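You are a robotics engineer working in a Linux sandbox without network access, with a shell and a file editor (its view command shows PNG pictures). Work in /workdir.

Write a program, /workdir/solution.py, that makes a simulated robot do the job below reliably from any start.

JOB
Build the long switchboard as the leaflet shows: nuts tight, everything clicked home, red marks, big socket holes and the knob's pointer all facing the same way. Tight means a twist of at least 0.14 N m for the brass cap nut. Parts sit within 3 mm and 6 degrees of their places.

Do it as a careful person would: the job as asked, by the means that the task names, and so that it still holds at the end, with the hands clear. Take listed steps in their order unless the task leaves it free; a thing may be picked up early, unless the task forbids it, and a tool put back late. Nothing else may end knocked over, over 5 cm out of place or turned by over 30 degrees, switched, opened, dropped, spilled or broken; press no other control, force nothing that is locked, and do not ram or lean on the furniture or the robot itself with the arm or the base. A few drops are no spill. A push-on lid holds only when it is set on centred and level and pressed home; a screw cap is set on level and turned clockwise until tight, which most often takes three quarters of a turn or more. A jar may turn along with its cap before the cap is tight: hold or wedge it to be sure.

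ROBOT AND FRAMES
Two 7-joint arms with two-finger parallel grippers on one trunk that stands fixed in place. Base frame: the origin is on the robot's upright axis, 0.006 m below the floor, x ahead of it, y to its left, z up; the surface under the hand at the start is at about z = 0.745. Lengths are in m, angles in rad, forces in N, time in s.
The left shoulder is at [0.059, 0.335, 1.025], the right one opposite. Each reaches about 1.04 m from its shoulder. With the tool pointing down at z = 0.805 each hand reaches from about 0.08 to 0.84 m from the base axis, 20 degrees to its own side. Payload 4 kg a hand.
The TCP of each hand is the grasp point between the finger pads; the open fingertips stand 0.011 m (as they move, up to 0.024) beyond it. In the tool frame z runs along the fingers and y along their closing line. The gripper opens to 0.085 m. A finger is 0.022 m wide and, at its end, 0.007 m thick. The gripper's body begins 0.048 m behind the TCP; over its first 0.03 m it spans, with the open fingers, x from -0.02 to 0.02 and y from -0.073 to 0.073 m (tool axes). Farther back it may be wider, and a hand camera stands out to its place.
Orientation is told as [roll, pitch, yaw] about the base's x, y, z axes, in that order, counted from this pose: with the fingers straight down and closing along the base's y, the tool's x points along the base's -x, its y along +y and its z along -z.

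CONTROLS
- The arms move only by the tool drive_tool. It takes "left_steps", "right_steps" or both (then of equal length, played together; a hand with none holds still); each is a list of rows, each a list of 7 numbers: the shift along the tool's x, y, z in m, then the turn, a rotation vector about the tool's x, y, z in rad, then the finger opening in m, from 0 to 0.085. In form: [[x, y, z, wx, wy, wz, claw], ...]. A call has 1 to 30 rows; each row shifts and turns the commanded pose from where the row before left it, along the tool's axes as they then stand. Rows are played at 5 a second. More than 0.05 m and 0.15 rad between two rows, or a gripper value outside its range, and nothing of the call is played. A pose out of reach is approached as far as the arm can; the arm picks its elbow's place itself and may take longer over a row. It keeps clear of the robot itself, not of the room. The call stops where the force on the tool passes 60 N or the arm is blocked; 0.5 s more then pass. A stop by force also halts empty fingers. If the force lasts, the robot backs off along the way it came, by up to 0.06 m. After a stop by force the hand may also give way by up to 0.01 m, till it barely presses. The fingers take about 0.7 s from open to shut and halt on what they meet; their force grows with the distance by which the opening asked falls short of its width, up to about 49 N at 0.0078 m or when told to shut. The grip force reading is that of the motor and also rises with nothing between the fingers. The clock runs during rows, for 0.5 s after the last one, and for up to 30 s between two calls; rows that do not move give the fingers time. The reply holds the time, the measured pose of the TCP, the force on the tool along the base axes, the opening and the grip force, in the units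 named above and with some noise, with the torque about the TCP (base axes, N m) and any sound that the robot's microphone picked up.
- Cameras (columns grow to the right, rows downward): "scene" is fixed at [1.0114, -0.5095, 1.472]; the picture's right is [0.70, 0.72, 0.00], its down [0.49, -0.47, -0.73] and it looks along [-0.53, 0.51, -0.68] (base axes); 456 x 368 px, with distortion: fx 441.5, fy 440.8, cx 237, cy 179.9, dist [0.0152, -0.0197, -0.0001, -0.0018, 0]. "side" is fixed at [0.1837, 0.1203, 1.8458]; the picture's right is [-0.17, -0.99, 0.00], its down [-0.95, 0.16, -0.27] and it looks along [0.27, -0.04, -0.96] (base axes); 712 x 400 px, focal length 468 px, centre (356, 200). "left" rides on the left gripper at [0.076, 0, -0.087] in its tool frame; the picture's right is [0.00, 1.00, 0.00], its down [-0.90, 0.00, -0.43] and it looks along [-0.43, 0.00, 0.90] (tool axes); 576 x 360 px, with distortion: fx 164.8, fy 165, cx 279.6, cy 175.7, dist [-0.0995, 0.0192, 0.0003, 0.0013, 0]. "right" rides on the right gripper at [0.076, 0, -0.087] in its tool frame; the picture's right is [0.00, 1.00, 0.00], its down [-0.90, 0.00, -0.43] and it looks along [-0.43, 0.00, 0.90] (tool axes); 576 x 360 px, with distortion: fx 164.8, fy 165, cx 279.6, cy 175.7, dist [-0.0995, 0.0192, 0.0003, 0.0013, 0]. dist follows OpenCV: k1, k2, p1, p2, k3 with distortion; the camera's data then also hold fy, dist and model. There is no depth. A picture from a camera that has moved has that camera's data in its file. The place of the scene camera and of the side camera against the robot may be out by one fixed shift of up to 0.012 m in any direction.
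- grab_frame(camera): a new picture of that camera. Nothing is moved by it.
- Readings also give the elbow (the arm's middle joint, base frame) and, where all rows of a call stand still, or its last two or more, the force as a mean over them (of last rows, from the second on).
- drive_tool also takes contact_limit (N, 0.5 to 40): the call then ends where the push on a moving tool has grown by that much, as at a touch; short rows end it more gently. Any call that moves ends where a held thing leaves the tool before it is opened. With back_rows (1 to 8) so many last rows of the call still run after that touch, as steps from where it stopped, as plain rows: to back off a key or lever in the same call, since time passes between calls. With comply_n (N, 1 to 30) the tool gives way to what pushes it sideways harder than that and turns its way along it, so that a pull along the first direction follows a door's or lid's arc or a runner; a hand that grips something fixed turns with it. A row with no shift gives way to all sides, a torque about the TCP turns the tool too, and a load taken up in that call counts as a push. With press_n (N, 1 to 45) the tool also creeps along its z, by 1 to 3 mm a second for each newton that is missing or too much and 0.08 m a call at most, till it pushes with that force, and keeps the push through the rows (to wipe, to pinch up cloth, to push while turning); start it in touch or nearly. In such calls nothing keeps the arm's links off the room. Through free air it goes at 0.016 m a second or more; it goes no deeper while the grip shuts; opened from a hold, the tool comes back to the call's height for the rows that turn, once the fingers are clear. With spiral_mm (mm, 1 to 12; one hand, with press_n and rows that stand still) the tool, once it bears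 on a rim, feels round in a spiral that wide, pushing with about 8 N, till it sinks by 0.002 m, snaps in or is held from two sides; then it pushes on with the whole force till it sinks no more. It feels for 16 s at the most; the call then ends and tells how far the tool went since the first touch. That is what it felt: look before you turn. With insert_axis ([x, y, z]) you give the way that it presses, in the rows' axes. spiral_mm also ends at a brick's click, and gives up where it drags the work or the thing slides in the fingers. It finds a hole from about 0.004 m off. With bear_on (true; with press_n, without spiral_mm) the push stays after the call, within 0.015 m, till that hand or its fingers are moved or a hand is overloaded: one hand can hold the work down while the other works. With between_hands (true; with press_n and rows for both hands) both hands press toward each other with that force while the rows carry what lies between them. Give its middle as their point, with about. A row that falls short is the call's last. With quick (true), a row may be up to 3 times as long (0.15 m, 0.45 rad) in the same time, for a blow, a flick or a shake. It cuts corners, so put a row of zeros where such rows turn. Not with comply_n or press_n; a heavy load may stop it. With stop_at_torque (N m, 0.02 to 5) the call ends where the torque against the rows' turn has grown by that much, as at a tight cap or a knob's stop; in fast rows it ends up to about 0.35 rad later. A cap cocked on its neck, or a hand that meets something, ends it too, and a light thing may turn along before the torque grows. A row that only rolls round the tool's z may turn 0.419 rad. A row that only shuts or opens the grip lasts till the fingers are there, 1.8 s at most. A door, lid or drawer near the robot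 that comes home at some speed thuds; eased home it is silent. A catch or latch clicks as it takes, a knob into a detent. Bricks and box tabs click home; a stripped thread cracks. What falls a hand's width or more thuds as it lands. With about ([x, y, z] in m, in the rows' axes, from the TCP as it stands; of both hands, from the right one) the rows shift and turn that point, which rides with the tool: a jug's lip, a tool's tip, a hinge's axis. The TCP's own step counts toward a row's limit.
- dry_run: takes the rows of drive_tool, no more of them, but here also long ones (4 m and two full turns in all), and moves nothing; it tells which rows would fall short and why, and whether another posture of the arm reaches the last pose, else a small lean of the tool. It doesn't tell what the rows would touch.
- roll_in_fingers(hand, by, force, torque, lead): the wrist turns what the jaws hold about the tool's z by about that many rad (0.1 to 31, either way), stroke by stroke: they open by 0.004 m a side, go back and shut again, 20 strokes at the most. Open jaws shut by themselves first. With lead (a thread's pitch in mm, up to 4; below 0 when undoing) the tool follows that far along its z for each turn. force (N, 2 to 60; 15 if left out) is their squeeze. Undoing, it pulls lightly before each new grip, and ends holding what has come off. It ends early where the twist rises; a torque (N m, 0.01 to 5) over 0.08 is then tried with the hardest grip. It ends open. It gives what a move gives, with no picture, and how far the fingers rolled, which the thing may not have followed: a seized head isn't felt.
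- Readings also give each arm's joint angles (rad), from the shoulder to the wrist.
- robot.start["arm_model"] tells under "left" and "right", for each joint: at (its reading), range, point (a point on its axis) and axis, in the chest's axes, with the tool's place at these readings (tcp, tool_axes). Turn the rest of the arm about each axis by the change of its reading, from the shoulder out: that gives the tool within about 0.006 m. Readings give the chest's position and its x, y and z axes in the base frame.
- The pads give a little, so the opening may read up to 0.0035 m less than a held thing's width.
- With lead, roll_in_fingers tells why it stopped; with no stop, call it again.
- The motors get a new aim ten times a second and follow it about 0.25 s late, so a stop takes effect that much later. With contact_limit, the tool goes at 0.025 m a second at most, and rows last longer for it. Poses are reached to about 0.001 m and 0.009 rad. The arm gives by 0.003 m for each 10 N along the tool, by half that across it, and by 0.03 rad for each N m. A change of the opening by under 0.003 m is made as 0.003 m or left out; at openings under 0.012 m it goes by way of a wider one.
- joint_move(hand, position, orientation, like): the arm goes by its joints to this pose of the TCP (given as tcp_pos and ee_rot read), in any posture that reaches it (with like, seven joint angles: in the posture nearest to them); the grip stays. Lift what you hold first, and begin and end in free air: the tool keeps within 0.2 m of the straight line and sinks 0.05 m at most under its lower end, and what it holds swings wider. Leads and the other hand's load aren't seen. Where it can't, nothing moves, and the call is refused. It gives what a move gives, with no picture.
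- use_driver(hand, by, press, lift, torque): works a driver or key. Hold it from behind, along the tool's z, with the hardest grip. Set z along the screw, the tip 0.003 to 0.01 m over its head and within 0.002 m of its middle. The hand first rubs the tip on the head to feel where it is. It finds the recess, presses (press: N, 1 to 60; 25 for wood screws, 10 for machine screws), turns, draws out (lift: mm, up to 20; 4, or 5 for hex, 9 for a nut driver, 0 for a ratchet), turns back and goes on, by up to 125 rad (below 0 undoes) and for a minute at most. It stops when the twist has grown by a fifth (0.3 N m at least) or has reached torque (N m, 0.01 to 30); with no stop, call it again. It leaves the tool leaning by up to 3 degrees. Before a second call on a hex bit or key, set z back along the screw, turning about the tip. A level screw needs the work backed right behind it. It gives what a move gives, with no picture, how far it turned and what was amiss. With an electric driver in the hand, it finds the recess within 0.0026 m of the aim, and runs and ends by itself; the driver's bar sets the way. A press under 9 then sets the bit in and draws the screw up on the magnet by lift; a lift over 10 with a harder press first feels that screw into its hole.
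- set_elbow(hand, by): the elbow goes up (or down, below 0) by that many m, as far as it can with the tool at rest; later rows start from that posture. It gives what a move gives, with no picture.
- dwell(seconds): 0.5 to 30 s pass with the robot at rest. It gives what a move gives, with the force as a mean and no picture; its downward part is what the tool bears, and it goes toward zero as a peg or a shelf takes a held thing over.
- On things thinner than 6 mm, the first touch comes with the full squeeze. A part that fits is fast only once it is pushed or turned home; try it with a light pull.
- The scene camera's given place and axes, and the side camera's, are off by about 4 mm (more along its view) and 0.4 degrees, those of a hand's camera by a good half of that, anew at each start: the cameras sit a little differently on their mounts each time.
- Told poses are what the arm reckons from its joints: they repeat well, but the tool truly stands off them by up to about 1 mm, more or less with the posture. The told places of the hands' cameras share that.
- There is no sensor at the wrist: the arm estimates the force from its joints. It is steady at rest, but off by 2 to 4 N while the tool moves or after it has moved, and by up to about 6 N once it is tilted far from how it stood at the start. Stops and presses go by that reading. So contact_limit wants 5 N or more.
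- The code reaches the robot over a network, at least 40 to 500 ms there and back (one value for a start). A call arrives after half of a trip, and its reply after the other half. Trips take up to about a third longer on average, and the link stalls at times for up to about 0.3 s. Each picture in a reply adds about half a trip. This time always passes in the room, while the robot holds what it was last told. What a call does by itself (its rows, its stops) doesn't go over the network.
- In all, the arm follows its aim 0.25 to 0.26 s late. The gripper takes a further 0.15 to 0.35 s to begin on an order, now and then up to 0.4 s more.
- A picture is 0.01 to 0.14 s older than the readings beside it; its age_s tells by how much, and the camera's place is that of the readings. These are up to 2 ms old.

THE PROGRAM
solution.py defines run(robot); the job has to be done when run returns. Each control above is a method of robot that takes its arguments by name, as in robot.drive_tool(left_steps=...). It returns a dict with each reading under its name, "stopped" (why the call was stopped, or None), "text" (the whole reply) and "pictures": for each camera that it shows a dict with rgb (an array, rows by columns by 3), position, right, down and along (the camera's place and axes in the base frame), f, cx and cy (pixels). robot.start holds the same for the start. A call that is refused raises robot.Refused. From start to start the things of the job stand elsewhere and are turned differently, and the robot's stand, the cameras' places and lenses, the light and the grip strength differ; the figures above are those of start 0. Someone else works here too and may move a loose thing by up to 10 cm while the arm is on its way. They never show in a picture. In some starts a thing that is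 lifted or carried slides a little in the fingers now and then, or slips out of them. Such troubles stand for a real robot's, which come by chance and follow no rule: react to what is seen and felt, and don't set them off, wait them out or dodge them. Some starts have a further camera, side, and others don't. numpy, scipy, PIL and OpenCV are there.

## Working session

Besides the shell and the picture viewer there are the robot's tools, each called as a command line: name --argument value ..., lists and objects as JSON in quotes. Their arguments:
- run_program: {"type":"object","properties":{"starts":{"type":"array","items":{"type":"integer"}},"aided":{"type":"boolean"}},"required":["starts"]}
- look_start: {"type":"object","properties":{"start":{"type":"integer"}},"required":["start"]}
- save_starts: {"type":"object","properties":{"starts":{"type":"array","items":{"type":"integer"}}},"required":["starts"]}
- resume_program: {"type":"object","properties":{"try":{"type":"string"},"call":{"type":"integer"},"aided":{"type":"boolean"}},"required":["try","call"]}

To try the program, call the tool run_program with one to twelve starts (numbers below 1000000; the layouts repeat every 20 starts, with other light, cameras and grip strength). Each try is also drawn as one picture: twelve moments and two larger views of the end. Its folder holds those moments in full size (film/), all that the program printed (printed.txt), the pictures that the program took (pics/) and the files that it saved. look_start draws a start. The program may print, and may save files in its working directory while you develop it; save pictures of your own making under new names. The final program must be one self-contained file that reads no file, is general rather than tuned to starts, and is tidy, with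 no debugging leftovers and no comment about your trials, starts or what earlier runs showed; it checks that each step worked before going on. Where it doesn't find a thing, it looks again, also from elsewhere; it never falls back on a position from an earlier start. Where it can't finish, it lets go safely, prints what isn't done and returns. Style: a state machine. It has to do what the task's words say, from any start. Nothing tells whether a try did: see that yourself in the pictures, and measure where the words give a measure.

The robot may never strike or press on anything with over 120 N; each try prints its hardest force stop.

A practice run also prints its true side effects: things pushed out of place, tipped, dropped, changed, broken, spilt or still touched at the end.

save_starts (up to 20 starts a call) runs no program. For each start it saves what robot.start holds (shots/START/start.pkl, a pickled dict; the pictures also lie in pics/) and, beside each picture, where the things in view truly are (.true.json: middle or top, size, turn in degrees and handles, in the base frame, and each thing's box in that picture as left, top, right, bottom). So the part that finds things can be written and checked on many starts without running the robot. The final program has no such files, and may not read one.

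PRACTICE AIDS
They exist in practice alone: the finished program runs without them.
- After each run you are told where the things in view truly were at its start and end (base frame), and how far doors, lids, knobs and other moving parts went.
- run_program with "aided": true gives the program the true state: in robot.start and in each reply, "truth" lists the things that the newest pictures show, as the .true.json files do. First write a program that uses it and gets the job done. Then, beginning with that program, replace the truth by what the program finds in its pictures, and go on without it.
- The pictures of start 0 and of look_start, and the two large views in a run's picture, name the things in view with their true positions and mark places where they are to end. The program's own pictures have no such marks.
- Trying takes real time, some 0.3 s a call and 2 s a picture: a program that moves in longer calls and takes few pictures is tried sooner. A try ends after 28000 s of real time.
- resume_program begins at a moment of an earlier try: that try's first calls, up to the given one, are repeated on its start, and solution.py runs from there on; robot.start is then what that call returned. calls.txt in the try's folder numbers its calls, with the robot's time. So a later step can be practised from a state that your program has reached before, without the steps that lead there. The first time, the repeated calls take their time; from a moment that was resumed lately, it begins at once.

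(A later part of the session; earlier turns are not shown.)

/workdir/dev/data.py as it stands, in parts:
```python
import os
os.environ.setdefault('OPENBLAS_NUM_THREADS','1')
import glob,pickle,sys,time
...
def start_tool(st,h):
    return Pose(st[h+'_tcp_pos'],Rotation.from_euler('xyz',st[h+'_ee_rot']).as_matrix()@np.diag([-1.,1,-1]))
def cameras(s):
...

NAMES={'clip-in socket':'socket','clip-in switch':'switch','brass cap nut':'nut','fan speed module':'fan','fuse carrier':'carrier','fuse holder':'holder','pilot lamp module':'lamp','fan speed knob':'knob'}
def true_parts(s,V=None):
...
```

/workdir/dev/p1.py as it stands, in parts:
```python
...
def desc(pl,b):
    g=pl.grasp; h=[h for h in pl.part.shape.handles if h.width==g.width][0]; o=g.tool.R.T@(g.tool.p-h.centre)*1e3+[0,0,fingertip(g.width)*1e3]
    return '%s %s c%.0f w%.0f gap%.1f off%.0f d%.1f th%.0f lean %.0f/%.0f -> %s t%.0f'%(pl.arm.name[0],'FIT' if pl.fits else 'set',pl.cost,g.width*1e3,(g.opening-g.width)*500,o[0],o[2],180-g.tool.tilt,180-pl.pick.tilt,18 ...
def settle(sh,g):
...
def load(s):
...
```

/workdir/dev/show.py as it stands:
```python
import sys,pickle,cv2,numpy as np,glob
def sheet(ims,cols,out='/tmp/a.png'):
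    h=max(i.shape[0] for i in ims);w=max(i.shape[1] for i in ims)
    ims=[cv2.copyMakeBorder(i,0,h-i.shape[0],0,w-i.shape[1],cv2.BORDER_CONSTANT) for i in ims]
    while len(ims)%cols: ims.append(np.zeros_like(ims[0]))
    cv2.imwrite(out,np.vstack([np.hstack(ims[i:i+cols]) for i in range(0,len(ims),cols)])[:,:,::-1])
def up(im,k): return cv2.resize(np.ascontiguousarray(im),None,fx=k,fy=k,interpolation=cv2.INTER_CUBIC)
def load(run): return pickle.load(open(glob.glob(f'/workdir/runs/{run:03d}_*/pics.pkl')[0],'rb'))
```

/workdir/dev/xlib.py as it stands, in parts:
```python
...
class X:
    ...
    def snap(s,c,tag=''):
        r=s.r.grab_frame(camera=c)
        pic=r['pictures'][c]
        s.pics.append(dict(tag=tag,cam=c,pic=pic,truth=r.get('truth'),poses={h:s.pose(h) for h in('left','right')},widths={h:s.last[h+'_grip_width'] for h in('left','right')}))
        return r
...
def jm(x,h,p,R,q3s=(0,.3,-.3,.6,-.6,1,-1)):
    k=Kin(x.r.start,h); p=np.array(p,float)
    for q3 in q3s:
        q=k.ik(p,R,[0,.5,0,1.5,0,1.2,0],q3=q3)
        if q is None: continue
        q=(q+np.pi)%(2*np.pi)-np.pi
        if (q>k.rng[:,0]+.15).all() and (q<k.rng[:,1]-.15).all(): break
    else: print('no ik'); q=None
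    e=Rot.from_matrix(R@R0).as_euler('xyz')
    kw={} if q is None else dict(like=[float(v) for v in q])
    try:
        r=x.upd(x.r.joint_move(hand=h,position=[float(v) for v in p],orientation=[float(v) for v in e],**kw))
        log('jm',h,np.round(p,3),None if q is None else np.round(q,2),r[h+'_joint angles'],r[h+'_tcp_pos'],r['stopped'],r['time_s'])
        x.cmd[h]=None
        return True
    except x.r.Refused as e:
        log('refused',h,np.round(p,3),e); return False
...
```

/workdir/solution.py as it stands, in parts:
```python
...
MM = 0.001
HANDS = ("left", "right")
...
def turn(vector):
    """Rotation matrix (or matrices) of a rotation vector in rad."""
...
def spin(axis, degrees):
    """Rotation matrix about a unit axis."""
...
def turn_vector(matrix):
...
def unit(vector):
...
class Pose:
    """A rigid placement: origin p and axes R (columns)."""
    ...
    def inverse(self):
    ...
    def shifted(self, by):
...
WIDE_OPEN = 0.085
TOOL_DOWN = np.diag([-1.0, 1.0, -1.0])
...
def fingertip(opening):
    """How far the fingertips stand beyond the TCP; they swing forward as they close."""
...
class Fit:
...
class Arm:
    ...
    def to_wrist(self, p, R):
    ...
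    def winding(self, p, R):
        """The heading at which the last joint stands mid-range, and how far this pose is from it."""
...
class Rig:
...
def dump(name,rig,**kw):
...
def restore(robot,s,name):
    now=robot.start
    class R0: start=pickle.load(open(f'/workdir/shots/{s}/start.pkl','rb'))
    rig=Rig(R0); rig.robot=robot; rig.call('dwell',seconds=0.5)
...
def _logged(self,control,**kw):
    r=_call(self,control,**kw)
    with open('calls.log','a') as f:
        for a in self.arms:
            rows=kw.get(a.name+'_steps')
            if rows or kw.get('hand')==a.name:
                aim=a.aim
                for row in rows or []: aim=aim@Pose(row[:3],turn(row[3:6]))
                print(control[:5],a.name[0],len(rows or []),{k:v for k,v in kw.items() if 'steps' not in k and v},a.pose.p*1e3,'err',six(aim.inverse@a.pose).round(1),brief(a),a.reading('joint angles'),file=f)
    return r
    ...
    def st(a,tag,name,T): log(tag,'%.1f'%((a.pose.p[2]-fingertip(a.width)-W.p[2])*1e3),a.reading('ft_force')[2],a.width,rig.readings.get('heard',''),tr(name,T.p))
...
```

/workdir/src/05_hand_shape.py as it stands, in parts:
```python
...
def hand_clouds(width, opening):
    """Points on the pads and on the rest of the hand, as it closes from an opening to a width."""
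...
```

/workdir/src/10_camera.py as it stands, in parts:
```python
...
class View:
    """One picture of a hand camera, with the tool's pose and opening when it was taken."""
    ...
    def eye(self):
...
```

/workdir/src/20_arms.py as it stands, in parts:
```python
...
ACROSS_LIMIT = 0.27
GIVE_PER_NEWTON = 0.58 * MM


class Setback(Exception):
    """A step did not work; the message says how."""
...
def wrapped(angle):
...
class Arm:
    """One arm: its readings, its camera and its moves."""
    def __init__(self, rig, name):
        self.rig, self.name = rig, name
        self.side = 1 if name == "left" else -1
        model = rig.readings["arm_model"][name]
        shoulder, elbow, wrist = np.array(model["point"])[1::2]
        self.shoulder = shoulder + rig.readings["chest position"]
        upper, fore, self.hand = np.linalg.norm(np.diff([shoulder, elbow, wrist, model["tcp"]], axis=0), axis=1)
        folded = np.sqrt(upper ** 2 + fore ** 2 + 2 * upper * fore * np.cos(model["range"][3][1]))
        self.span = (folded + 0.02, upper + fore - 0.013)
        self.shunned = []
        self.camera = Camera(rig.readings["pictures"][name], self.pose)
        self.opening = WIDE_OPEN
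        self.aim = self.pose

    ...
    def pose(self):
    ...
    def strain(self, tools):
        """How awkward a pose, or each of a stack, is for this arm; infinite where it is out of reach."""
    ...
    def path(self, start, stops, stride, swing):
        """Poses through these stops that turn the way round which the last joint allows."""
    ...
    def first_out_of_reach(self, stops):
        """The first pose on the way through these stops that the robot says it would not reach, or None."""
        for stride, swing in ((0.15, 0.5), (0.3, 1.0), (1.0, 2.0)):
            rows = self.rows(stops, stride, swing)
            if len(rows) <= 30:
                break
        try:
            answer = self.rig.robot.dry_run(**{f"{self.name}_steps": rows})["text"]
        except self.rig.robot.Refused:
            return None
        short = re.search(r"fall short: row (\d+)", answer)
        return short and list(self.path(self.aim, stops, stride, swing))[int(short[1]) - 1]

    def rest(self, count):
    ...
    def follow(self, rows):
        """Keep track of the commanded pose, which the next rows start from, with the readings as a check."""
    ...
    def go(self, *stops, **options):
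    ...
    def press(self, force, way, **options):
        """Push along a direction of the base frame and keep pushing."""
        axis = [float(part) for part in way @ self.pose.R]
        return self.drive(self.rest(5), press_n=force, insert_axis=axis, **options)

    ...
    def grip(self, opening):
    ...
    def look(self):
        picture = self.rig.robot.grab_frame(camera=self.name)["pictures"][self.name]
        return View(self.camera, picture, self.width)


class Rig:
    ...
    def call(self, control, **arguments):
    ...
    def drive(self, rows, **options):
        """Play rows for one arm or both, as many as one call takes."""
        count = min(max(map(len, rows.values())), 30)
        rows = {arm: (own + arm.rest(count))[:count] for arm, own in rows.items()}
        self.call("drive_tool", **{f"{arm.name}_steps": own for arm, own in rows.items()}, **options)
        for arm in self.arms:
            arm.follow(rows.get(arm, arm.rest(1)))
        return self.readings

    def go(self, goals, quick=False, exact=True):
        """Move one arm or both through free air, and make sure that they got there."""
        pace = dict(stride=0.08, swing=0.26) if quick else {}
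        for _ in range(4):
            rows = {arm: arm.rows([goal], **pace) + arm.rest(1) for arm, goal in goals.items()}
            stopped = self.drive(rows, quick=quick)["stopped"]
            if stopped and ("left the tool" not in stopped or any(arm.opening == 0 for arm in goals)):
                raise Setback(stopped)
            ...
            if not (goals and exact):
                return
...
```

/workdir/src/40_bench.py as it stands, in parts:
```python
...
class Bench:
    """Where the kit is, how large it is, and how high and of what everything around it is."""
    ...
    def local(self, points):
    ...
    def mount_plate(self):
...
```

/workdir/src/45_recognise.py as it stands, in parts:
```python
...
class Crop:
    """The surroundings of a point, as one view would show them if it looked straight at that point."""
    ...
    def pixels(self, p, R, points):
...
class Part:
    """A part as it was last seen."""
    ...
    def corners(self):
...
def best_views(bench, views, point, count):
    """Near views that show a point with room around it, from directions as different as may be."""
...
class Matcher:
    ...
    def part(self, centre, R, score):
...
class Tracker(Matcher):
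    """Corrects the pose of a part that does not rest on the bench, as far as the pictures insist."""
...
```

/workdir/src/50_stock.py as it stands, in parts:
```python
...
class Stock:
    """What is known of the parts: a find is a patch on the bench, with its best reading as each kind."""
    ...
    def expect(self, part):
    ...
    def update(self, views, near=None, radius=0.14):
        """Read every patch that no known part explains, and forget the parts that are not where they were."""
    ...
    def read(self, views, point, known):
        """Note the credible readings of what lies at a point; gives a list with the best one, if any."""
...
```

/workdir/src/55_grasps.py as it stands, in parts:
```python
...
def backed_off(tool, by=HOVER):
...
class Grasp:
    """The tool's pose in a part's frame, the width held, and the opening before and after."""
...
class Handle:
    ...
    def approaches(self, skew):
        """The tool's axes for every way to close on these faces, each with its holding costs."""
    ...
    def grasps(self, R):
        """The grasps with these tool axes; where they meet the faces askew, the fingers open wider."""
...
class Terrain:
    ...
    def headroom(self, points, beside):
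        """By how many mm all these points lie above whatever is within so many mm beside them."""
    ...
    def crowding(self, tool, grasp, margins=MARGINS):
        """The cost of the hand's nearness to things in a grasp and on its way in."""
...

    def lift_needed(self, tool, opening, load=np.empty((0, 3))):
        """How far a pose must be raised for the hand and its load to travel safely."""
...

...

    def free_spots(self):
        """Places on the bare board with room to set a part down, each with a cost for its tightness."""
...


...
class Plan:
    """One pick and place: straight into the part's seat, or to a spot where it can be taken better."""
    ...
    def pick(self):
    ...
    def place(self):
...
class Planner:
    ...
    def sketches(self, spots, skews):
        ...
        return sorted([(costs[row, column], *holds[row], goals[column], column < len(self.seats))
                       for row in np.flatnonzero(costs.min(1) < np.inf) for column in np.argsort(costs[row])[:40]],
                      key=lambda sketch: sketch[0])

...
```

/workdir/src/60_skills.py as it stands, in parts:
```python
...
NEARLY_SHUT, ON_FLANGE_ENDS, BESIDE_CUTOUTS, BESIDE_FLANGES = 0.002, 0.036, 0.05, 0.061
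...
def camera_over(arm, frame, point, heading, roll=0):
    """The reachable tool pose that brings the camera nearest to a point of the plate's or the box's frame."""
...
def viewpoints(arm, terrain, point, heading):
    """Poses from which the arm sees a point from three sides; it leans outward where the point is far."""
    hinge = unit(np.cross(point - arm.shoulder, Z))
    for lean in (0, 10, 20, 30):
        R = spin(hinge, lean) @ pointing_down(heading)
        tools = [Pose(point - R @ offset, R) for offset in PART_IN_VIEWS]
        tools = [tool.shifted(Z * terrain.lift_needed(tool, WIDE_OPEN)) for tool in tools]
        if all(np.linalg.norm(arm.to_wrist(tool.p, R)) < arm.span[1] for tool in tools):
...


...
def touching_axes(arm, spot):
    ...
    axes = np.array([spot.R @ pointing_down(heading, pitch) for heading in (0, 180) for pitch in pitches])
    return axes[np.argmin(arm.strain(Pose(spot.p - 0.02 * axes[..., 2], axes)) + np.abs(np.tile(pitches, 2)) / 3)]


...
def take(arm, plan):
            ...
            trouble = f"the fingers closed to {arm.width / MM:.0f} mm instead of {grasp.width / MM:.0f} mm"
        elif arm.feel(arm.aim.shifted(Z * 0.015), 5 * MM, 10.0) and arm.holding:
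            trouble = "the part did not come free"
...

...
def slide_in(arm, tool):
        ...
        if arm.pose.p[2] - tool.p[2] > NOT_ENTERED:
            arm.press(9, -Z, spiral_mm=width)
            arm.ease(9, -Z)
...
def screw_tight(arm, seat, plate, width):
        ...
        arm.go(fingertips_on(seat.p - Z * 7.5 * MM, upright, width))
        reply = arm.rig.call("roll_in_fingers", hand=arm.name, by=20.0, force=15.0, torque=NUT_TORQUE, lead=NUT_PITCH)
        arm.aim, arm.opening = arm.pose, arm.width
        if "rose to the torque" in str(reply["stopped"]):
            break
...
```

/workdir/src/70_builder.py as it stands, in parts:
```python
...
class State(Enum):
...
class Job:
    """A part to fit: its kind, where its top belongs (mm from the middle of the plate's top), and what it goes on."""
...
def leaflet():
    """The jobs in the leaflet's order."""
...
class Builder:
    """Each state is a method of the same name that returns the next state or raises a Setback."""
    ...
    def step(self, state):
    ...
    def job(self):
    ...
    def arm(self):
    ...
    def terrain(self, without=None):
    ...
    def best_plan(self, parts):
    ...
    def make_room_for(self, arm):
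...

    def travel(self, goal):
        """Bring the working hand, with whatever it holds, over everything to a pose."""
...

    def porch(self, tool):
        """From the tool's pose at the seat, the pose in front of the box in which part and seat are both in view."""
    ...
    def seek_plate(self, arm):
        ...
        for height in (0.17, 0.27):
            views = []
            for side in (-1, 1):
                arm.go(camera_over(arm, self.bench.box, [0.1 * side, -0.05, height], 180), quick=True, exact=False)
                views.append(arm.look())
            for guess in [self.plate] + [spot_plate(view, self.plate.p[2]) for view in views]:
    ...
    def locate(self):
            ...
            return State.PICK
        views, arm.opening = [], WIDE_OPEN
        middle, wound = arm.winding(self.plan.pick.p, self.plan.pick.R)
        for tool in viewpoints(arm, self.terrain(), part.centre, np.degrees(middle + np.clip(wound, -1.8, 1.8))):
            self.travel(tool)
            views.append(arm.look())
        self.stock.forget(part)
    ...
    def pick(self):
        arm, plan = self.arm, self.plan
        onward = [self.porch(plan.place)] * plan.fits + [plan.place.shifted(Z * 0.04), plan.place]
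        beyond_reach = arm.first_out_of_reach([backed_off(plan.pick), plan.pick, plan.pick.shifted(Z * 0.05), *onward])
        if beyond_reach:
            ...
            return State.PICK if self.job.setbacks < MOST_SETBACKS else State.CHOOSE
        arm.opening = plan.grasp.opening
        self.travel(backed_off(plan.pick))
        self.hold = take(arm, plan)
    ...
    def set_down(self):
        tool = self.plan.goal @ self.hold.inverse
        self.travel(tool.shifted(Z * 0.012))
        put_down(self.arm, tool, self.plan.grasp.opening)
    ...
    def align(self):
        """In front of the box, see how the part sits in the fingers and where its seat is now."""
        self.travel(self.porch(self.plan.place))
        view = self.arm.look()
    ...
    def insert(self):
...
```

```bash
cd /workdir && python - <<'EOF'
p='src/20_arms.py'; s=open(p).read()
s=s.replace('''            arm.follow(rows.get(arm, arm.rest(1)))
''','''            arm.follow(rows.get(arm, arm.rest(1)))
        if LEFT_THE_TOOL in str(self.readings["stopped"]) and any(arm.opening == 0 for arm in rows):
            raise Setback("it slipped out of the fingers")
''').replace('''            if stopped and ("left the tool" not in stopped or any(arm.opening == 0 for arm in goals)):''','''            if stopped and LEFT_THE_TOOL not in stopped:''')
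s=s.replace("GIVE_PER_NEWTON = 0.58 * MM\n","GIVE_PER_NEWTON = 0.58 * MM\nLEFT_THE_TOOL = \"left the tool\"\n")
open(p,'w').write(s)

p='src/55_grasps.py'; s=open(p).read()
a=s.index('    def lift_needed'); b=s.index('    def free_spots')
s=s[:a]+'''    def lift_needed(self, tool, cloud):
        """How far a pose must be raised for these points of the hand and its load to travel safely."""
        return max(0.0, (16 - self.headroom(tool(cloud), 10)) * MM)

    def route(self, arm, goal, cloud):
        """Stops that lead up, across at the lowest safe height, and down to a goal."""
        level = [Pose([*pose.p[:2], max(arm.aim.p[2], goal.p[2])], pose.R) for pose in (arm.aim, goal)]
        lift = max(self.lift_needed(pose, cloud) for pose in arm.path(level[0], level, 0.015, 0.15))
        return [pose.shifted(Z * lift) for pose in level] + [goal]

'''+s[b:]
open(p,'w').write(s)

p='src/60_skills.py'; s=open(p).read()
s=s.replace("    hinge = unit(np.cross(point - arm.shoulder, Z))\n","    hinge, cloud = unit(np.cross(point - arm.shoulder, Z)), np.vstack(hand_clouds(WIDE_OPEN, WIDE_OPEN))\n").replace("lift_needed(tool, WIDE_OPEN)","lift_needed(tool, cloud)")
s=s.replace('''    return axes[np.argmin(arm.strain(Pose(spot.p - 0.02 * axes[..., 2], axes)) + np.abs(np.tile(pitches, 2)) / 3)]''','''    costs = arm.strain(Pose(spot.p - 0.02 * axes[..., 2], axes)) + np.abs(np.tile(pitches, 2)) / 3
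    return axes[np.argmin(costs - axes[..., 0] @ arm.aim.R[:, 0])]''')
s=s.replace("5 * MM, 10.0) and arm.holding:","5 * MM, 10.0):")
open(p,'w').write(s)

p='src/70_builder.py'; s=open(p).read()
a=s.index('    def travel('); b=s.index('    def porch(')
s=s[:a]+'''    def travel(self, goal, opening):
        """Bring the empty hand over everything to a pose, changing its opening on the way."""
        up, *onward = self.terrain().route(self.arm, goal, np.vstack(hand_clouds(*sorted([self.arm.opening, opening]))))
        self.arm.go(up)
        self.arm.grip(opening)
        self.arm.go(*onward, quick=True)

    def carry(self, goal):
        cloud = np.vstack([*hand_clouds(*[self.plan.grasp.width] * 2), self.hold(self.plan.part.shape.cloud[::20])])
        self.arm.go(*self.terrain().route(self.arm, goal, cloud))
        if not self.arm.holding:
            raise Setback("it slipped out of the fingers")

'''+s[b:]
s=s.replace("        views, arm.opening = [], WIDE_OPEN\n","        views = []\n").replace("            self.travel(tool)\n","            self.travel(tool, WIDE_OPEN)\n")
s=s.replace('''        arm.opening = plan.grasp.opening
        self.travel(backed_off(plan.pick))''','''        self.travel(backed_off(plan.pick), plan.grasp.opening)''')
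s=s.replace("self.travel(tool.shifted(","self.carry(tool.shifted(").replace("self.travel(self.porch(","self.carry(self.porch(")
s=s.replace('''        arm, plan = self.arm, self.plan
        onward''','''        arm, plan = self.arm, self.plan
        self.make_room_for(arm)
        onward''')
s=s.replace('''            for side in (-1, 1):
                arm.go(camera_over(arm, self.bench.box, [0.1 * side, -0.05, height], 180), quick=True, exact=False)
''','''            for x in (-0.14, -0.03):
                arm.go(camera_over(arm, self.bench.box, [x * arm.side, -0.05, height], 180 + 90 * arm.side),
                       quick=True, exact=False)
''')
open(p,'w').write(s)
EOF
cat > dev/harness.py <<'EOF'


# ======================= dev harness =======================
import pickle as _pk, time as _tm, os as _os, traceback as _tb, json as _js, zlib as _zl
np.set_printoptions(precision=1,suppress=True,linewidth=250)
def log(*a): print(*a,file=open('log.txt','a'))
def six(P): return np.r_[P.p*1e3,np.degrees(turn_vector(P.R))]
def _ev(**k): _pk.dump(k,open('events.pkl','ab'))
def _pp(P): return None if P is None else (P.p,P.R)
def _part(p): return (p.kind,_pp(p.pose),p.score)
_NAMES={'clip-in socket':'socket','clip-in switch':'switch','brass cap nut':'nut','fan speed module':'fan','fuse carrier':'carrier','fuse holder':'holder','pilot lamp module':'lamp','fan speed knob':'knob','long cover plate':'plate'}
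class _Spy:
    def __init__(s,robot): s.r=robot; s.n=0; s.start=robot.start; s.Refused=robot.Refused; s.truth=None; s.t=0; s.b=None
    def __getattr__(s,name):
        def f(**kw):
            s.n+=1
            try: r=getattr(s.r,name)(**kw)
            except s.Refused as e: log('   REFUSED',name,e); raise
            if name=='grab_frame': s.truth=r.get('truth'); s.pic=r['pictures'][kw['camera']]; return r
            if name=='dry_run':
                if 'fall short' in r['text']: log('   dry',r['text'][:260])
                return r
            s.t=r.get('time_s',s.t)
            for h in HANDS:
                rows=kw.get(h+'_steps')
                if rows or kw.get('hand')==h:
                    o={k:v for k,v in kw.items() if 'steps' not in k and v and k not in('hand','insert_axis')}
                    print(s.n,s.t,name[:5],h[0],len(rows or []),o or '',np.array(r[h+'_tcp_pos'])*1e3,np.degrees(r[h+'_ee_rot']),'w',r[h+'_grip_width'],'F',r[h+'_ft_force'],'q',r[h+'_joint angles'],r.get('heard') or '',(r['stopped'] or '')[:150],file=open('calls.log','a'))
            if r.get('heard'): log('   heard',r['heard'],kw.get('press_n'))
            if 'spiral_mm' in kw or name=='roll_in_fingers': log('   ',name[:4],kw.get('spiral_mm',''),(r['stopped'] or '')[:170],[(k[:30],v) for k,v in r.items() if 'roll' in k][:1])
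            return r
        return f
_look=Arm.look
def _look2(a):
    v=_look(a); s=a.rig.robot
    _ev(e='view',n=s.n,hand=a.name,pic={k:x for k,x in s.pic.items() if k!='rgb'},opening=v.opening,mount=_pp(a.camera.mount),truth=s.truth); return v
Arm.look=_look2
_touch=touch
def touch(*a,**k):
    h=_touch(*a,**k); log('   touch %.1f'%(h*1e3)); return h
_feel=Arm.feel
def _feel2(a,g,*r):
    x=_feel(a,g,*r)
    if x and a.opening not in(NEARLY_SHUT,ON_FLANGE_ENDS,BESIDE_CUTOUTS,BESIDE_FLANGES): log('   feel short %.1f'%(x*1e3))
    return x
Arm.feel=_feel2
_corr=Tracker.corrected
def _corr2(t,f):
    p=_corr(t,f); log('   track',six(t.expected.pose.inverse@p.pose),'sc %.0f'%p.score,'before',_vs(t.expected),'after',_vs(p)); return p
Tracker.corrected=_corr2
def _vs(part):
    T=[t for t in _S.truth or [] if t['name'] in _NAMES]
    if not T: return ''
    c=part.shape.corners; c=part.pose((c.min(0)+c.max(0))/2); t=min(T,key=lambda t:np.linalg.norm(t['centre']-c))
    yaw=np.degrees(wrapped(np.arctan2(part.pose.R[1,0],part.pose.R[0,0])-np.radians(t['yaw'])))
    return '<%s%s yaw%.0f tilt%d>'%('' if _NAMES[t['name']]==part.kind else 'IS '+t['name'],(c-t['centre'])*1e3,yaw,t['tilt'])
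def _desc(pl,b):
    g=pl.grasp; h=[h for h in pl.part.shape.handles if h.width==g.width][0]; o=g.tool.R.T@(g.tool.p-h.centre)*1e3+[0,0,fingertip(g.width)*1e3]
    return '%s t%.0f sc%.0f %s %s c%.0f w%.0f gap%.0f off%.0f d%.0f th%.0f lean %.0f/%.0f%s'%(b.local(pl.part.centre).round(),pl.part.pose.tilt,pl.part.score,pl.arm.name[0],'FIT' if pl.fits else 'set',pl.cost,g.width*1e3,(g.opening-g.width)*500,o[0],o[2],180-g.tool.tilt,180-pl.pick.tilt,180-pl.place.tilt,'' if pl.fits else ' -> %s t%.0f'%(b.local(pl.goal.p)[:2].round(),pl.goal.tilt))
def _snap(b,state):
    d=dict(e='state',state=state.name,n=_S.n,t=_S.t,plate=_pp(b.plate),scale=b.scale,mounts=[_pp(a.camera.mount) for a in b.rig.arms],greys=[a.camera.grey for a in b.rig.arms],
           openings=[a.opening for a in b.rig.arms],jobs=[vars(j).copy() for j in b.jobs],hold=_pp(b.hold),surveys=b.surveys)
    if b.stock: d.update(box=_pp(b.bench.box),finds=[[_part(p) for p in f.values()] for f in b.stock.finds],fitted=[_part(p) for p in b.stock.fitted])
    if b.plan: g=b.plan.grasp; d['plan']=(b.rig.arms.index(b.arm),_part(b.plan.part),(_pp(g.tool),g.width,g.opening,g.cost),_pp(b.plan.goal),b.plan.fits,b.plan.cost)
    if b.surveys and not _os.path.exists('maps.npz'): np.savez_compressed('maps.npz',h=b.bench.height,s=b.bench.surface,c=b.stock.cables)
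    _ev(**d)
def events(run):
    out=[]
    with open(f'/workdir/runs/{run}/events.pkl','rb') as f:
        while f.peek(1): out.append(_pk.load(f))
    return out
def restore(b,run,d):
    b.plate=Pose(*d['plate']); b.scale=d['scale']; b.jobs=[Job(**{k:v for k,v in j.items() if k in Job.__dataclass_fields__}) for j in d['jobs']]; b.surveys=d['surveys']; b.hold=d['hold'] and Pose(*d['hold'])
    for a,m,g,o in zip(b.rig.arms,d['mounts'],d['greys'],d['openings']): a.camera.mount=Pose(*m); a.camera.grey=g; a.opening=o
    if 'box' not in d: return
    b.bench=Bench(Pose(*d['box']),b.scale); b.stock=st=Stock(b.bench,[j.kind for j in leaflet()[1:]])
    if b.surveys: m=np.load(f'/workdir/runs/{run}/maps.npz'); b.bench.height,b.bench.surface,st.cables=m['h'],m['s'],m['c']
    if not b.jobs or b.job.kind!='plate': b.bench.mount_plate()
    mk=lambda p: Part(st.shapes[p[0]],Pose(*p[1]),p[2])
    st.finds=[{p[0]:mk(p) for p in f} for f in d['finds']]; st.fitted=[mk(p) for p in d['fitted']]
    if 'plan' in d:
        i,p,g,goal,fits,c=d['plan']; part=([q for f in st.finds for q in f.values() if q.kind==p[0] and np.allclose(q.pose.p,p[1][0])]+[mk(p)])[0]
        b.plan=Plan(b.rig.arms[i],part,Grasp(Pose(*g[0]),*g[1:]),Pose(*goal),fits,c)
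def run(robot):
    global _S
    _S=_Spy(robot); state=State.FIND_KIT; sn=int(_os.getcwd().split('start')[-1])
    try:
        if robot.start['time_s']>0:
            src=_js.load(open('/workdir/dev/resume.json'))[str(sn)]
            _S.start=_pk.load(open(f'/workdir/runs/{src}/start.pkl','rb')); b=Builder(_S); b.rig.call('dwell',seconds=0.5)
            d=min([e for e in events(src) if e['e']=='state'],key=lambda e:abs(e['t']-robot.start['time_s'])); restore(b,src,d); state=State[d['state']]
            b.job.setbacks=0
            for a in b.rig.arms: a.aim=a.pose
        else: b=Builder(_S)
        _pk.dump(_S.start,open('start.pkl','wb'))
        while state is not State.DONE and not _os.path.exists('/tmp/stop_all') and not _os.path.exists('stop'):
            _snap(b,state); was=state; job=b.jobs and b.job; n=_S.n; f=getattr(b,state.name.lower())
            def wrap():
                try: return f()
                except Setback as e: log('  !!',was.name,'@%d'%n,str(e)[:200]); raise
            setattr(b,was.name.lower(),wrap); state=b.step(state); delattr(b,was.name.lower())
            if was is State.LOCATE: log('@%d %.0fs'%(n,_S.t),job,*((_desc(b.plan,b.bench),_vs(b.plan.part)) if state is State.PICK else ['!! not found']))
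            elif was in(State.SURVEY,State.CALIBRATE,State.FINISH): log('@%d %.0fs'%(n,_S.t),was.name,'k%.3f'%b.scale,'missing',b.stock and b.stock.missing,'cpu %.0f'%_tm.process_time(),[str(j) for j in b.failed] or '')
        _snap(b,state)
    except Exception: log(_tb.format_exc())
EOF
cat > dev/mk.sh <<'EOF'
cat /workdir/src/*.py /workdir/dev/harness.py > /workdir/solution.py; rm -f /tmp/stop_all; python -m pyflakes /workdir/solution.py 2>/dev/null | head; python -c "import ast;ast.parse(open('/workdir/solution.py').read())"
EOF
sh dev/mk.sh; df -h /workdir | tail -1
```

```text
/dev/vda        252G  2.2G   80G   3% /
```

run_program --starts '[2,16,18,0]' --aided true

```text
start 2: the program ran to its end; ended at 111 s after 75 calls; force stops 0; side effects: none; picture: runs/017_start2/film.png
truly, at the start (base frame, m): long cover plate middle [0.442, -0.035, 0.77], turned -86.0 degrees; brass cap nut middle [0.669, -0.278, 0.749], turned 149.0 degrees; brass cap nut middle [0.669, -0.341, 0.749], turned -121.0 degrees; clip-in socket middle [0.571, -0.26, 0.767], turned -86.0 degrees; clip-in socket middle [0.629, -0.436, 0.766], turned 166.0 degrees; clip-in switch middle [0.523, 0.366, 0.768], turned -86.0 degrees; clip-in switch middle [0.625, 0.254, 0.754], turned 82.0 degrees; clip-in switch middle [0.531, 0.257, 0.768], turned -86.0 degrees; clip-in switch middle [0.611, 0.32, 0.754], turned 108.0 degrees; clip-in switch middle [0.508, 0.434, 0.754], turned -12.0 degrees; fuse holder middle [0.347, 0.34, 0.765], turned -65.0 degrees; pilot lamp module middle [0.365, 0.268, 0.766], turned 164.0 degrees; fan speed module middle [0.524, -0.417, 0.771], turned -108.0 degrees; fuse carrier middle [0.359, -0.189, 0.749], turned -79.0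 degrees; fan speed knob middle [0.483, -0.318, 0.762], turned -9.0 degrees; long varnished back box middle [0.553, -0.026, 0.784], turned -86.0 degrees
truly, at the end (base frame, m): long cover plate middle [0.442, -0.035, 0.77], turned -86.0 degrees; brass cap nut middle [0.669, -0.278, 0.749], turned 149.0 degrees; brass cap nut middle [0.669, -0.341, 0.749], turned -121.0 degrees; clip-in socket middle [0.571, -0.26, 0.767], turned -86.0 degrees; clip-in socket middle [0.629, -0.436, 0.766], turned 166.0 degrees; clip-in switch middle [0.523, 0.366, 0.768], turned -86.0 degrees; clip-in switch middle [0.625, 0.254, 0.754], turned 82.0 degrees; clip-in switch middle [0.531, 0.257, 0.768], turned -86.0 degrees; clip-in switch middle [0.611, 0.32, 0.754], turned 108.0 degrees; clip-in switch middle [0.508, 0.434, 0.754], turned -12.0 degrees; fuse holder middle [0.347, 0.34, 0.765], turned -65.0 degrees; pilot lamp module middle [0.365, 0.268, 0.766], turned 164.0 degrees; fan speed module middle [0.524, -0.417, 0.771], turned -108.0 degrees; fuse carrier middle [0.359, -0.189, 0.749], turned -79.0 degrees; fan speed knob middle [0.483, -0.318, 0.762], turned -9.0 degrees; long varnished back box middle [0.553, -0.026, 0.784], turned -86.0 degrees

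start 16: the program ran to its end; ended at 101 s after 75 calls; force stops 0; side effects: none; picture: runs/017_start16/film.png
truly, at the start (base frame, m): long cover plate middle [0.394, -0.015, 0.772], turned -92.0 degrees; brass cap nut middle [0.317, -0.402, 0.764], turned 45.0 degrees; brass cap nut middle [0.454, -0.433, 0.753], turned 174.0 degrees; clip-in socket middle [0.492, -0.238, 0.769], turned -92.0 degrees; clip-in socket middle [0.42, -0.362, 0.768], turned -154.0 degrees; clip-in switch middle [0.599, 0.317, 0.758], turned -178.0 degrees; clip-in switch middle [0.509, 0.3, 0.771], turned 88.0 degrees; clip-in switch middle [0.507, 0.249, 0.771], turned -92.0 degrees; clip-in switch middle [0.548, 0.214, 0.77], turned -88.0 degrees; clip-in switch middle [0.37, 0.222, 0.77], turned -31.0 degrees; fuse holder middle [0.39, 0.447, 0.756], turned -36.0 degrees; pilot lamp module middle [0.465, 0.452, 0.758], turned -82.0 degrees; fan speed module middle [0.583, -0.281, 0.762], turned -66.0 degrees; fuse carrier middle [0.33, -0.225, 0.764], turned 115.0 degrees; fan speed knob middle [0.546, -0.405, 0.765], turned 33.0 degrees; long varnished back box middle [0.499, -0.018, 0.786], turned -92.0 degrees
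truly, at the end (base frame, m): long cover plate middle [0.394, -0.015, 0.772], turned -92.0 degrees; brass cap nut middle [0.317, -0.402, 0.764], turned 45.0 degrees; clip-in socket middle [0.492, -0.238, 0.769], turned -92.0 degrees; clip-in socket middle [0.42, -0.362, 0.768], turned -154.0 degrees; clip-in switch middle [0.599, 0.317, 0.758], turned -178.0 degrees; clip-in switch middle [0.509, 0.3, 0.771], turned 88.0 degrees; clip-in switch middle [0.507, 0.249, 0.771], turned -92.0 degrees; clip-in switch middle [0.548, 0.214, 0.77], turned -88.0 degrees; clip-in switch middle [0.37, 0.222, 0.77], turned -31.0 degrees; fuse holder middle [0.39, 0.447, 0.756], turned -36.0 degrees; pilot lamp module middle [0.465, 0.452, 0.758], turned -82.0 degrees; fan speed module middle [0.583, -0.281, 0.762], turned -66.0 degrees; fuse carrier middle [0.33, -0.225, 0.764], turned 115.0 degrees; fan speed knob middle [0.546, -0.405, 0.765], turned 33.0 degrees; long varnished back box middle [0.499, -0.018, 0.786], turned -92.0 degrees; switchboard kit board middle [0.441, -0.016, 0.761], turned -92.0 degrees

start 18: the program ran to its end; ended at 114 s after 76 calls; force stops 0; side effects: none; picture: runs/017_start18/film.png
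truly, at the start (base frame, m): long cover plate middle [0.371, -0.024, 0.766], turned -89.0 degrees; brass cap nut middle [0.55, -0.272, 0.747], turned -4.0 degrees; brass cap nut middle [0.533, -0.32, 0.758], turned -77.0 degrees; clip-in socket middle [0.478, -0.242, 0.763], turned -89.0 degrees; clip-in socket middle [0.406, -0.419, 0.761], turned -35.0 degrees; clip-in switch middle [0.472, 0.346, 0.764], turned -89.0 degrees; clip-in switch middle [0.569, 0.329, 0.751], turned 73.0 degrees; clip-in switch middle [0.534, 0.256, 0.763], turned 85.0 degrees; clip-in switch middle [0.473, 0.192, 0.764], turned -89.0 degrees; clip-in switch middle [0.327, 0.28, 0.763], turned 86.0 degrees; fuse holder middle [0.464, 0.447, 0.75], turned 180.0 degrees; pilot lamp module middle [0.407, 0.431, 0.751], turned -148.0 degrees; fan speed module middle [0.574, -0.432, 0.756], turned -176.0 degrees; fuse carrier middle [0.304, -0.081, 0.758], turned -177.0 degrees; fan speed knob middle [0.52, -0.359, 0.759], turned 22.0 degrees; long varnished back box middle [0.476, -0.023, 0.779], turned -89.0 degrees
truly, at the end (base frame, m): long cover plate middle [0.371, -0.024, 0.766], turned -89.0 degrees; brass cap nut middle [0.55, -0.272, 0.747], turned -4.0 degrees; brass cap nut middle [0.533, -0.32, 0.758], turned -77.0 degrees; clip-in socket middle [0.478, -0.243, 0.763], turned -89.0 degrees; clip-in socket middle [0.406, -0.419, 0.761], turned -35.0 degrees; clip-in switch middle [0.472, 0.346, 0.764], turned -89.0 degrees; clip-in switch middle [0.569, 0.329, 0.751], turned 73.0 degrees; clip-in switch middle [0.534, 0.256, 0.763], turned 85.0 degrees; clip-in switch middle [0.473, 0.192, 0.764], turned -89.0 degrees; clip-in switch middle [0.327, 0.28, 0.763],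 turned 86.0 degrees; fuse holder middle [0.464, 0.447, 0.75], turned 180.0 degrees; pilot lamp module middle [0.407, 0.431, 0.751], turned -148.0 degrees; fan speed module middle [0.574, -0.432, 0.756], turned -176.0 degrees; fuse carrier middle [0.304, -0.081, 0.758], turned -177.0 degrees; fan speed knob middle [0.52, -0.359, 0.759], turned 22.0 degrees; long varnished back box middle [0.476, -0.023, 0.779], turned -89.0 degrees

start 0: the program ran to its end; ended at 131 s after 74 calls; force stops 0; side effects: none; picture: runs/017_start0/film.png
truly, at the start (base frame, m): long cover plate middle [0.468, 0.011, 0.772], turned -85.0 degrees; brass cap nut middle [0.428, -0.356, 0.764], turned -80.0 degrees; brass cap nut middle [0.499, -0.259, 0.764], turned -59.0 degrees; clip-in socket middle [0.596, -0.209, 0.769], turned -85.0 degrees; clip-in socket middle [0.684, -0.247, 0.756], turned -88.0 degrees; clip-in switch middle [0.643, 0.302, 0.757], turned 118.0 degrees; clip-in switch middle [0.633, 0.397, 0.757], turned -106.0 degrees; clip-in switch middle [0.553, 0.297, 0.771], turned -85.0 degrees; clip-in switch middle [0.558, 0.244, 0.771], turned -85.0 degrees; clip-in switch middle [0.38, 0.179, 0.769], turned -159.0 degrees; fuse holder middle [0.42, 0.473, 0.756], turned 136.0 degrees; pilot lamp module middle [0.486, 0.415, 0.769], turned 87.0 degrees; fan speed module middle [0.487, -0.426, 0.768], turned -84.0 degrees; fuse carrier middle [0.367, 0.062, 0.756], turned -160.0 degrees; fan speed knob middle [0.385, -0.267, 0.753], turned 111.0 degrees; long varnished back box middle [0.577, 0.02, 0.786], turned -85.0 degrees
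truly, at the end (base frame, m): long cover plate middle [0.468, 0.011, 0.772], turned -85.0 degrees; brass cap nut middle [0.428, -0.356, 0.764], turned -80.0 degrees; brass cap nut middle [0.499, -0.259, 0.764], turned -59.0 degrees; clip-in socket middle [0.596, -0.209, 0.769], turned -85.0 degrees; clip-in socket middle [0.684, -0.247, 0.756], turned -88.0 degrees; clip-in switch middle [0.643, 0.302, 0.757], turned 118.0 degrees; clip-in switch middle [0.633, 0.397, 0.757], turned -106.0 degrees; clip-in switch middle [0.553, 0.297, 0.771], turned -85.0 degrees; clip-in switch middle [0.558, 0.244, 0.771], turned -85.0 degrees; clip-in switch middle [0.38, 0.179, 0.769], turned -159.0 degrees; fuse holder middle [0.42, 0.473, 0.756], turned 136.0 degrees; pilot lamp module middle [0.486, 0.415, 0.769], turned 87.0 degrees; fan speed module middle [0.487, -0.426, 0.768], turned -84.0 degrees; fuse carrier middle [0.367, 0.062, 0.756], turned -160.0 degrees; fan speed knob middle [0.385, -0.267, 0.753], turned 111.0 degrees; long varnished back box middle [0.577, 0.02, 0.786], turned -85.0 degrees
```

```bash
cd /workdir && cat runs/017_start2/log.txt | tail -14; tail -1 runs/017_start{0,16,18}/log.txt
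```

```text
  File "solution.py", line 2192, in run
    setattr(b,was.name.lower(),wrap); state=b.step(state); delattr(b,was.name.lower())
                                            ~~~~~~^^^^^^^
  File "solution.py", line 1767, in step
    return getattr(self, state.name.lower())()
           ~~~~~~~~~~~~~~~~~~~~~~~~~~~~~~~~~^^
  File "solution.py", line 2190, in wrap
    try: return f()
                ~^^
  File "solution.py", line 1963, in pick
    onward = [self.porch(plan.place)] * plan.fits + [plan.place.shifted(Z * 0.04), plan.place]
             ~~~~~~~~~~~~~~~~~~~~~~~~~^~~~~~~~~~~
TypeError: can't multiply sequence by non-int of type 'numpy.bool'

tail: option used in invalid context -- 1
```

```bash
cd /workdir && sed -i 's/for column in np.argsort(costs\[row\])\[:40\]\]/for column in np.argsort(costs[row])[:40].tolist()]/' src/55_grasps.py && sh dev/mk.sh && head -7 runs/017_start2/log.txt; echo '{"2":"017_start2"}' > dev/resume.json; tail -2 runs/017_start2/calls.txt
```

```text
   touch 0.8
   touch -1.0
@3 58s CALIBRATE k1.016 missing 14 cpu 1 
@39 87s SURVEY k1.016 missing 0 cpu 15 
@69 111s plate at +0 mm [  -0. -111.  -30.] t0 sc0 r FIT c4 w78 gap4 off0 d6 th0 lean 0/0 <[-1.5 -0.3 -0.7] yaw0 tilt0>
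Traceback (most recent call last):
  File "solution.py", line 2192, in run
74 111.0 s drive_tool
75 111.2 s grab_frame
```

resume_program --try "017_start2" --call 75 --aided true

```text
start 2: the program ran to its end; ended at 113 s after 1 calls; force stops 0; side effects: none; picture: runs/018_start2/film.png
truly, at the start (base frame, m): long cover plate middle [0.442, -0.035, 0.77], turned -86.0 degrees; brass cap nut middle [0.669, -0.278, 0.749], turned 149.0 degrees; brass cap nut middle [0.669, -0.341, 0.749], turned -121.0 degrees; clip-in socket middle [0.571, -0.26, 0.767], turned -86.0 degrees; clip-in socket middle [0.629, -0.436, 0.766], turned 166.0 degrees; clip-in switch middle [0.523, 0.366, 0.768], turned -86.0 degrees; clip-in switch middle [0.625, 0.254, 0.754], turned 82.0 degrees; clip-in switch middle [0.531, 0.257, 0.768], turned -86.0 degrees; clip-in switch middle [0.611, 0.32, 0.754], turned 108.0 degrees; clip-in switch middle [0.508, 0.434, 0.754], turned -12.0 degrees; fuse holder middle [0.347, 0.34, 0.765], turned -65.0 degrees; pilot lamp module middle [0.365, 0.268, 0.766], turned 164.0 degrees; fan speed module middle [0.524, -0.417, 0.771], turned -108.0 degrees; fuse carrier middle [0.359, -0.189, 0.749], turned -79.0 degrees; fan speed knob middle [0.483, -0.318, 0.762], turned -9.0 degrees; long varnished back box middle [0.553, -0.026, 0.784], turned -86.0 degrees
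truly, at the end (base frame, m): long cover plate middle [0.442, -0.035, 0.77], turned -86.0 degrees; brass cap nut middle [0.669, -0.278, 0.749], turned 149.0 degrees; brass cap nut middle [0.669, -0.341, 0.749], turned -121.0 degrees; clip-in socket middle [0.571, -0.26, 0.767], turned -86.0 degrees; clip-in socket middle [0.629, -0.436, 0.766], turned 166.0 degrees; clip-in switch middle [0.523, 0.366, 0.768], turned -86.0 degrees; clip-in switch middle [0.625, 0.254, 0.754], turned 82.0 degrees; clip-in switch middle [0.531, 0.257, 0.768], turned -86.0 degrees; clip-in switch middle [0.611, 0.32, 0.754], turned 108.0 degrees; clip-in switch middle [0.508, 0.434, 0.754], turned -12.0 degrees; fuse holder middle [0.347, 0.34, 0.765], turned -65.0 degrees; pilot lamp module middle [0.365, 0.268, 0.766], turned 164.0 degrees; fan speed module middle [0.524, -0.417, 0.771], turned -108.0 degrees; fuse carrier middle [0.359, -0.189, 0.749], turned -79.0 degrees; fan speed knob middle [0.483, -0.318, 0.762], turned -9.0 degrees; long varnished back box middle [0.553, -0.026, 0.784], turned -86.0 degrees
```

```bash
cd /workdir && sed -i 's/Pose(\*goal),fits,c)/Pose(*goal),bool(fits),c)/' dev/harness.py && cat > dev/mock.py <<'EOF'
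"""Kinematic mock: runs the state machine from a checkpoint with stubbed perception, to catch plain errors."""
import os,sys,pickle,tempfile,random
os.environ['OPENBLAS_NUM_THREADS']='1'
os.system('sh /workdir/dev/mk.sh'); sys.dont_write_bytecode=True; sys.path.insert(0,'/workdir')
import solution as S
from solution import *
run_=sys.argv[1]; trouble=float(sys.argv[2]) if len(sys.argv)>2 else 0
os.chdir(tempfile.mkdtemp()); st=pickle.load(open(f'/workdir/runs/{run_}/start.pkl','rb'))
class M:
    class Refused(Exception): pass
    start=st; r=dict(st)
    def drive_tool(s,**k):
        r=s.r=dict(s.r,stopped=None,heard='snap' if k.get('press_n',0)>20 and random.random()<.4 else None)
        for a in b.rig.arms:
            rows=k.get(a.name+'_steps')
            if not rows: continue
            P=a.pose; lim=3 if k.get('quick') else 1; assert len(rows)<=30
            for w in rows:
                assert all(type(x) is float for x in w) and np.linalg.norm(w[:3])<=.05*lim and np.linalg.norm(w[3:6])<=.15*lim and 0<=w[6]<=.085,w
                P=P@Pose(w[:3],turn(w[3:6]))
                d=np.linalg.norm(a.to_wrist(P.p,P.R))
                if not a.span[0]-.02<d<a.span[1]+.013: print('reach',b.job,state,round(d,3))
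            r[a.name+'_tcp_pos']=P.p; r[a.name+'_ee_rot']=Rotation.from_matrix(P.R@TOOL_DOWN).as_euler('xyz')
            r[a.name+'_joint angles']=[0]*6+[-a.side*a.winding(P.p,P.R)[1]]; r[a.name+'_grip_width']=w[6] or b.plan.grasp.width
            if w[6]==0 and random.random()<trouble: r['stopped']=random.choice(['the held thing left the tool','force'])
            r['time_s']+=len(rows)/5+.7
        return r
    def roll_in_fingers(s,**k): return dict(s.r,stopped='rose to the torque')
    def dry_run(s,**k): return dict(text='every row is in reach')
    def set_elbow(s,**k): return s.r
    def grab_frame(s,camera):
        a=b.rig.arms[HANDS.index(camera)]; E=a.pose@a.camera.told_mount
        return dict(pictures={camera:dict(st['pictures'][camera],position=E.p,right=E.R[:,0],down=E.R[:,1],along=E.R[:,2])})
S._S=S._Spy(M()); b=Builder(S._S); restore(b,run_,[e for e in events(run_) if e.get('state')=='CHOOSE'][0])
S.refit=lambda v,p,*a: (p,Fit(0,1,1,0)); S.spot_plate=lambda *a: None
f=Arm.feel; Arm.feel=lambda a,g,*r: f(a,g.shifted(Z*.0075),*r)+1 if sys._getframe(1).f_code.co_name=='touch' else f(a,g,*r)
def upd(s,views,near=None):
    p=b.plan.part; t=p.pose.tilt; g=p.pose
    if b.job.stopovers:
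        r=max(x for x in RESTS[p.kind] if x<=t+10); R=spin(unit(np.cross(g.R[:,2],Z)),t-r)@g.R; q=p.centre-R@p.shape.centre; q[2]=p.corners[:,2].min()-np.min(p.shape.corners@R[2]); g=Pose(q,R)
    s.expect(Part(p.shape,g,2000))
Stock.update=upd; c=Tracker.corrected; Tracker.corrected=lambda t,*a: (c(t,*a),t.expected)[1]
state=State.CHOOSE
while state is not State.DONE: state=b.step(state)
import time; print('robot s',S._S.t,'calls',S._S.n,'cpu',time.process_time())
EOF
python dev/mock.py 017_start2 2>&1 | tail -12;  python dev/mock.py 017_start0 0.03 2>&1 | tail -12
```

```text
carrier at -135 mm, CHOOSE: there is no way to take it
Not done: carrier at -135 mm.
robot s 769.1999999999987 calls 626 cpu 11.154698072
reach switch at -90 mm State.LOCATE 0.738
reach switch at -90 mm State.LOCATE 0.738
switch at +0 mm, ALIGN: it slipped out of the fingers
The switchboard is built.
robot s 760.0000000000014 calls 595 cpu 11.453029888
```

```bash
cd /workdir && cat > dev/off.py <<'EOF'
"""Offline access to a run: B(run, call) -> Builder at the last state change at or before that call; V(run,b,call) -> View."""
import os,sys,pickle,time
os.environ['OPENBLAS_NUM_THREADS']='1'
import glob
open('/tmp/solh_%d.py'%os.getpid(),'w').write(''.join(open(f).read() for f in sorted(glob.glob('/workdir/src/*.py'))+['/workdir/dev/harness.py']))
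sys.dont_write_bytecode=True; sys.path[:0]=['/tmp','/workdir/dev']
S=__import__('solh_%d'%os.getpid()); os.remove(S.__file__)
globals().update({k:v for k,v in vars(S).items() if not k.startswith('__')})
from show import sheet,up
from functools import lru_cache
events=lru_cache(4)(events); Tracker.corrected=S._corr; desc=S._desc
def B(run,n):
    class R0: start=pickle.load(open(f'/workdir/runs/{run}/start.pkl','rb'))
    b=Builder(R0); restore(b,run,[e for e in events(run) if e['e']=='state' and e['n']<=n][-1]); return b
def V(run,b,n0,count=1):
    out=[]
    for e in [e for e in events(run) if e['e']=='view' and e['n']>n0][:count]:
        f=glob.glob(f"/workdir/runs/{run}/pics/*{e['n']:03d}_{e['hand']}.png"); f=min(f,key=len)
        v=View(b.rig.arms[HANDS.index(e['hand'])].camera,dict(e['pic'],rgb=cv2.imread(f)[...,::-1]),e['opening']); v.truth=e['truth']; v.n=e['n']; out.append(v)
    return out
def draw(crop,part,z=2,cut=24,text=''):
    im=up(np.clip(crop.rgb*1.25,0,255).astype(np.uint8),z).copy()
    if part is not None:
        sm=part.shape.fine; p=np.float32(crop.eye.inverse(part.centre))[None]; R=np.float32(crop.eye.R.T@part.pose.R)[None]
        line=np.argmax(SIGHT_LINES@(-R[0].T@unit(p[0]))); u,v=crop.pixels(p,R,sm.edge_points)
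        for a,b,w in zip(u[0],v[0],sm.lengths[line]):
            if w>0: im[min(int((b+.5)*z),len(im)-1),min(int((a+.5)*z),len(im)-1)]=(0,255,0)
        u,v=crop.pixels(p,R,np.float32(np.array([[0,0,0],[0,.012,0]])-part.shape.centre).T)
        cv2.circle(im,(int((u[0,1]+.5)*z),int((v[0,1]+.5)*z)),1,(0,120,255),-1)
    im=im[cut*z:-cut*z,cut*z:-cut*z].copy()
    for i,t in enumerate(text.split('|')): cv2.putText(im,t,(2,11+12*i),0,0.38,(255,255,0),1)
    return im
def picks(b,part):
    te=b.terrain(part)
    for h in part.shape.handles:
        for a in b.rig.arms:
            o=[(180-T.tilt,180-g[0].tool.tilt,float(a.strain(T)),min(x.cost+te.crowding(part.pose@x.tool,x) for x in g)) for R,_ in h.approaches(0) for g in [h.grasps(R)] for T in [part.pose@g[0].tool] if T.tilt>124]
            o=sorted(x for x in o if np.isfinite(x).all())
            if o: print(' w%.0f'%(h.width*1e3),a.name[0],' '.join('%.0f/%.0f:%.0f+%.0f'%x for x in sorted(o,key=lambda x:x[2]+x[3])[:5]))
EOF
cd dev; python - <<'EOF'
from off import *
b=B('017_start2',70); b.bench.mount_plate()
p=[p for p in b.stock.loose if p.kind=='carrier'][0]; print(b.bench.local(p.centre),p.pose.tilt,p.pose.R[2],p.score); picks(b,p)
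b.jobs=b.jobs[-1:]; b.plate=b.bench.pose(0,0,3); print(desc(b.best_plan([p]),b.bench))
for j in leaflet()[1:-1]: b.stock.fitted.append(Part(b.stock.shapes[j.kind],b.bench.pose(j.x,0,3+j.z)))
print(desc(b.best_plan([p]),b.bench))
EOF
```

```text
[ 144.4 -204.5  -50.9] 90.00000000000001 [ 1. -0. -0.] 707.0750148854329Traceback (most recent call last):
  File "<stdin>", line 4, in <module>
  File "/tmp/solh_3810.py", line 1806, in best_plan
solh_3810.Setback: there is no way to take it
```

```bash
cd /workdir/dev; python - <<'EOF'
from off import *
b=B('017_start2',70); b.bench.mount_plate()
p=[p for p in b.stock.loose if p.kind=='carrier'][0]; c=b.bench.local(p.corners); print(c.min(0),c.max(0),(b.bench.box.R.T@p.pose.R).round(2).tolist())
VV=V('017_start2',b,39,18); sheet([draw(Crop(b.bench,v,p.centre),p,3) for v in best_views(b.bench,VV,p.centre,3)],3)
EOF
```

```text
[ 129.2 -221.5  -57.8] [ 159.5 -188.9  -43.9] [[0.0, -0.1, -1.0], [0.0, 1.0, -0.1], [1.0, -0.0, 0.0]]Traceback (most recent call last):
  File "<stdin>", line 4, in <module>
  File "/workdir/dev/off.py", line 18, in V
    f=glob.glob(f"/workdir/runs/{run}/pics/*{e['n']:03d}_{e['hand']}.png"); f=min(f,key=len)
                                                                              ~~~^^^^^^^^^^^
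ValueError: min() iterable argument is empty
```

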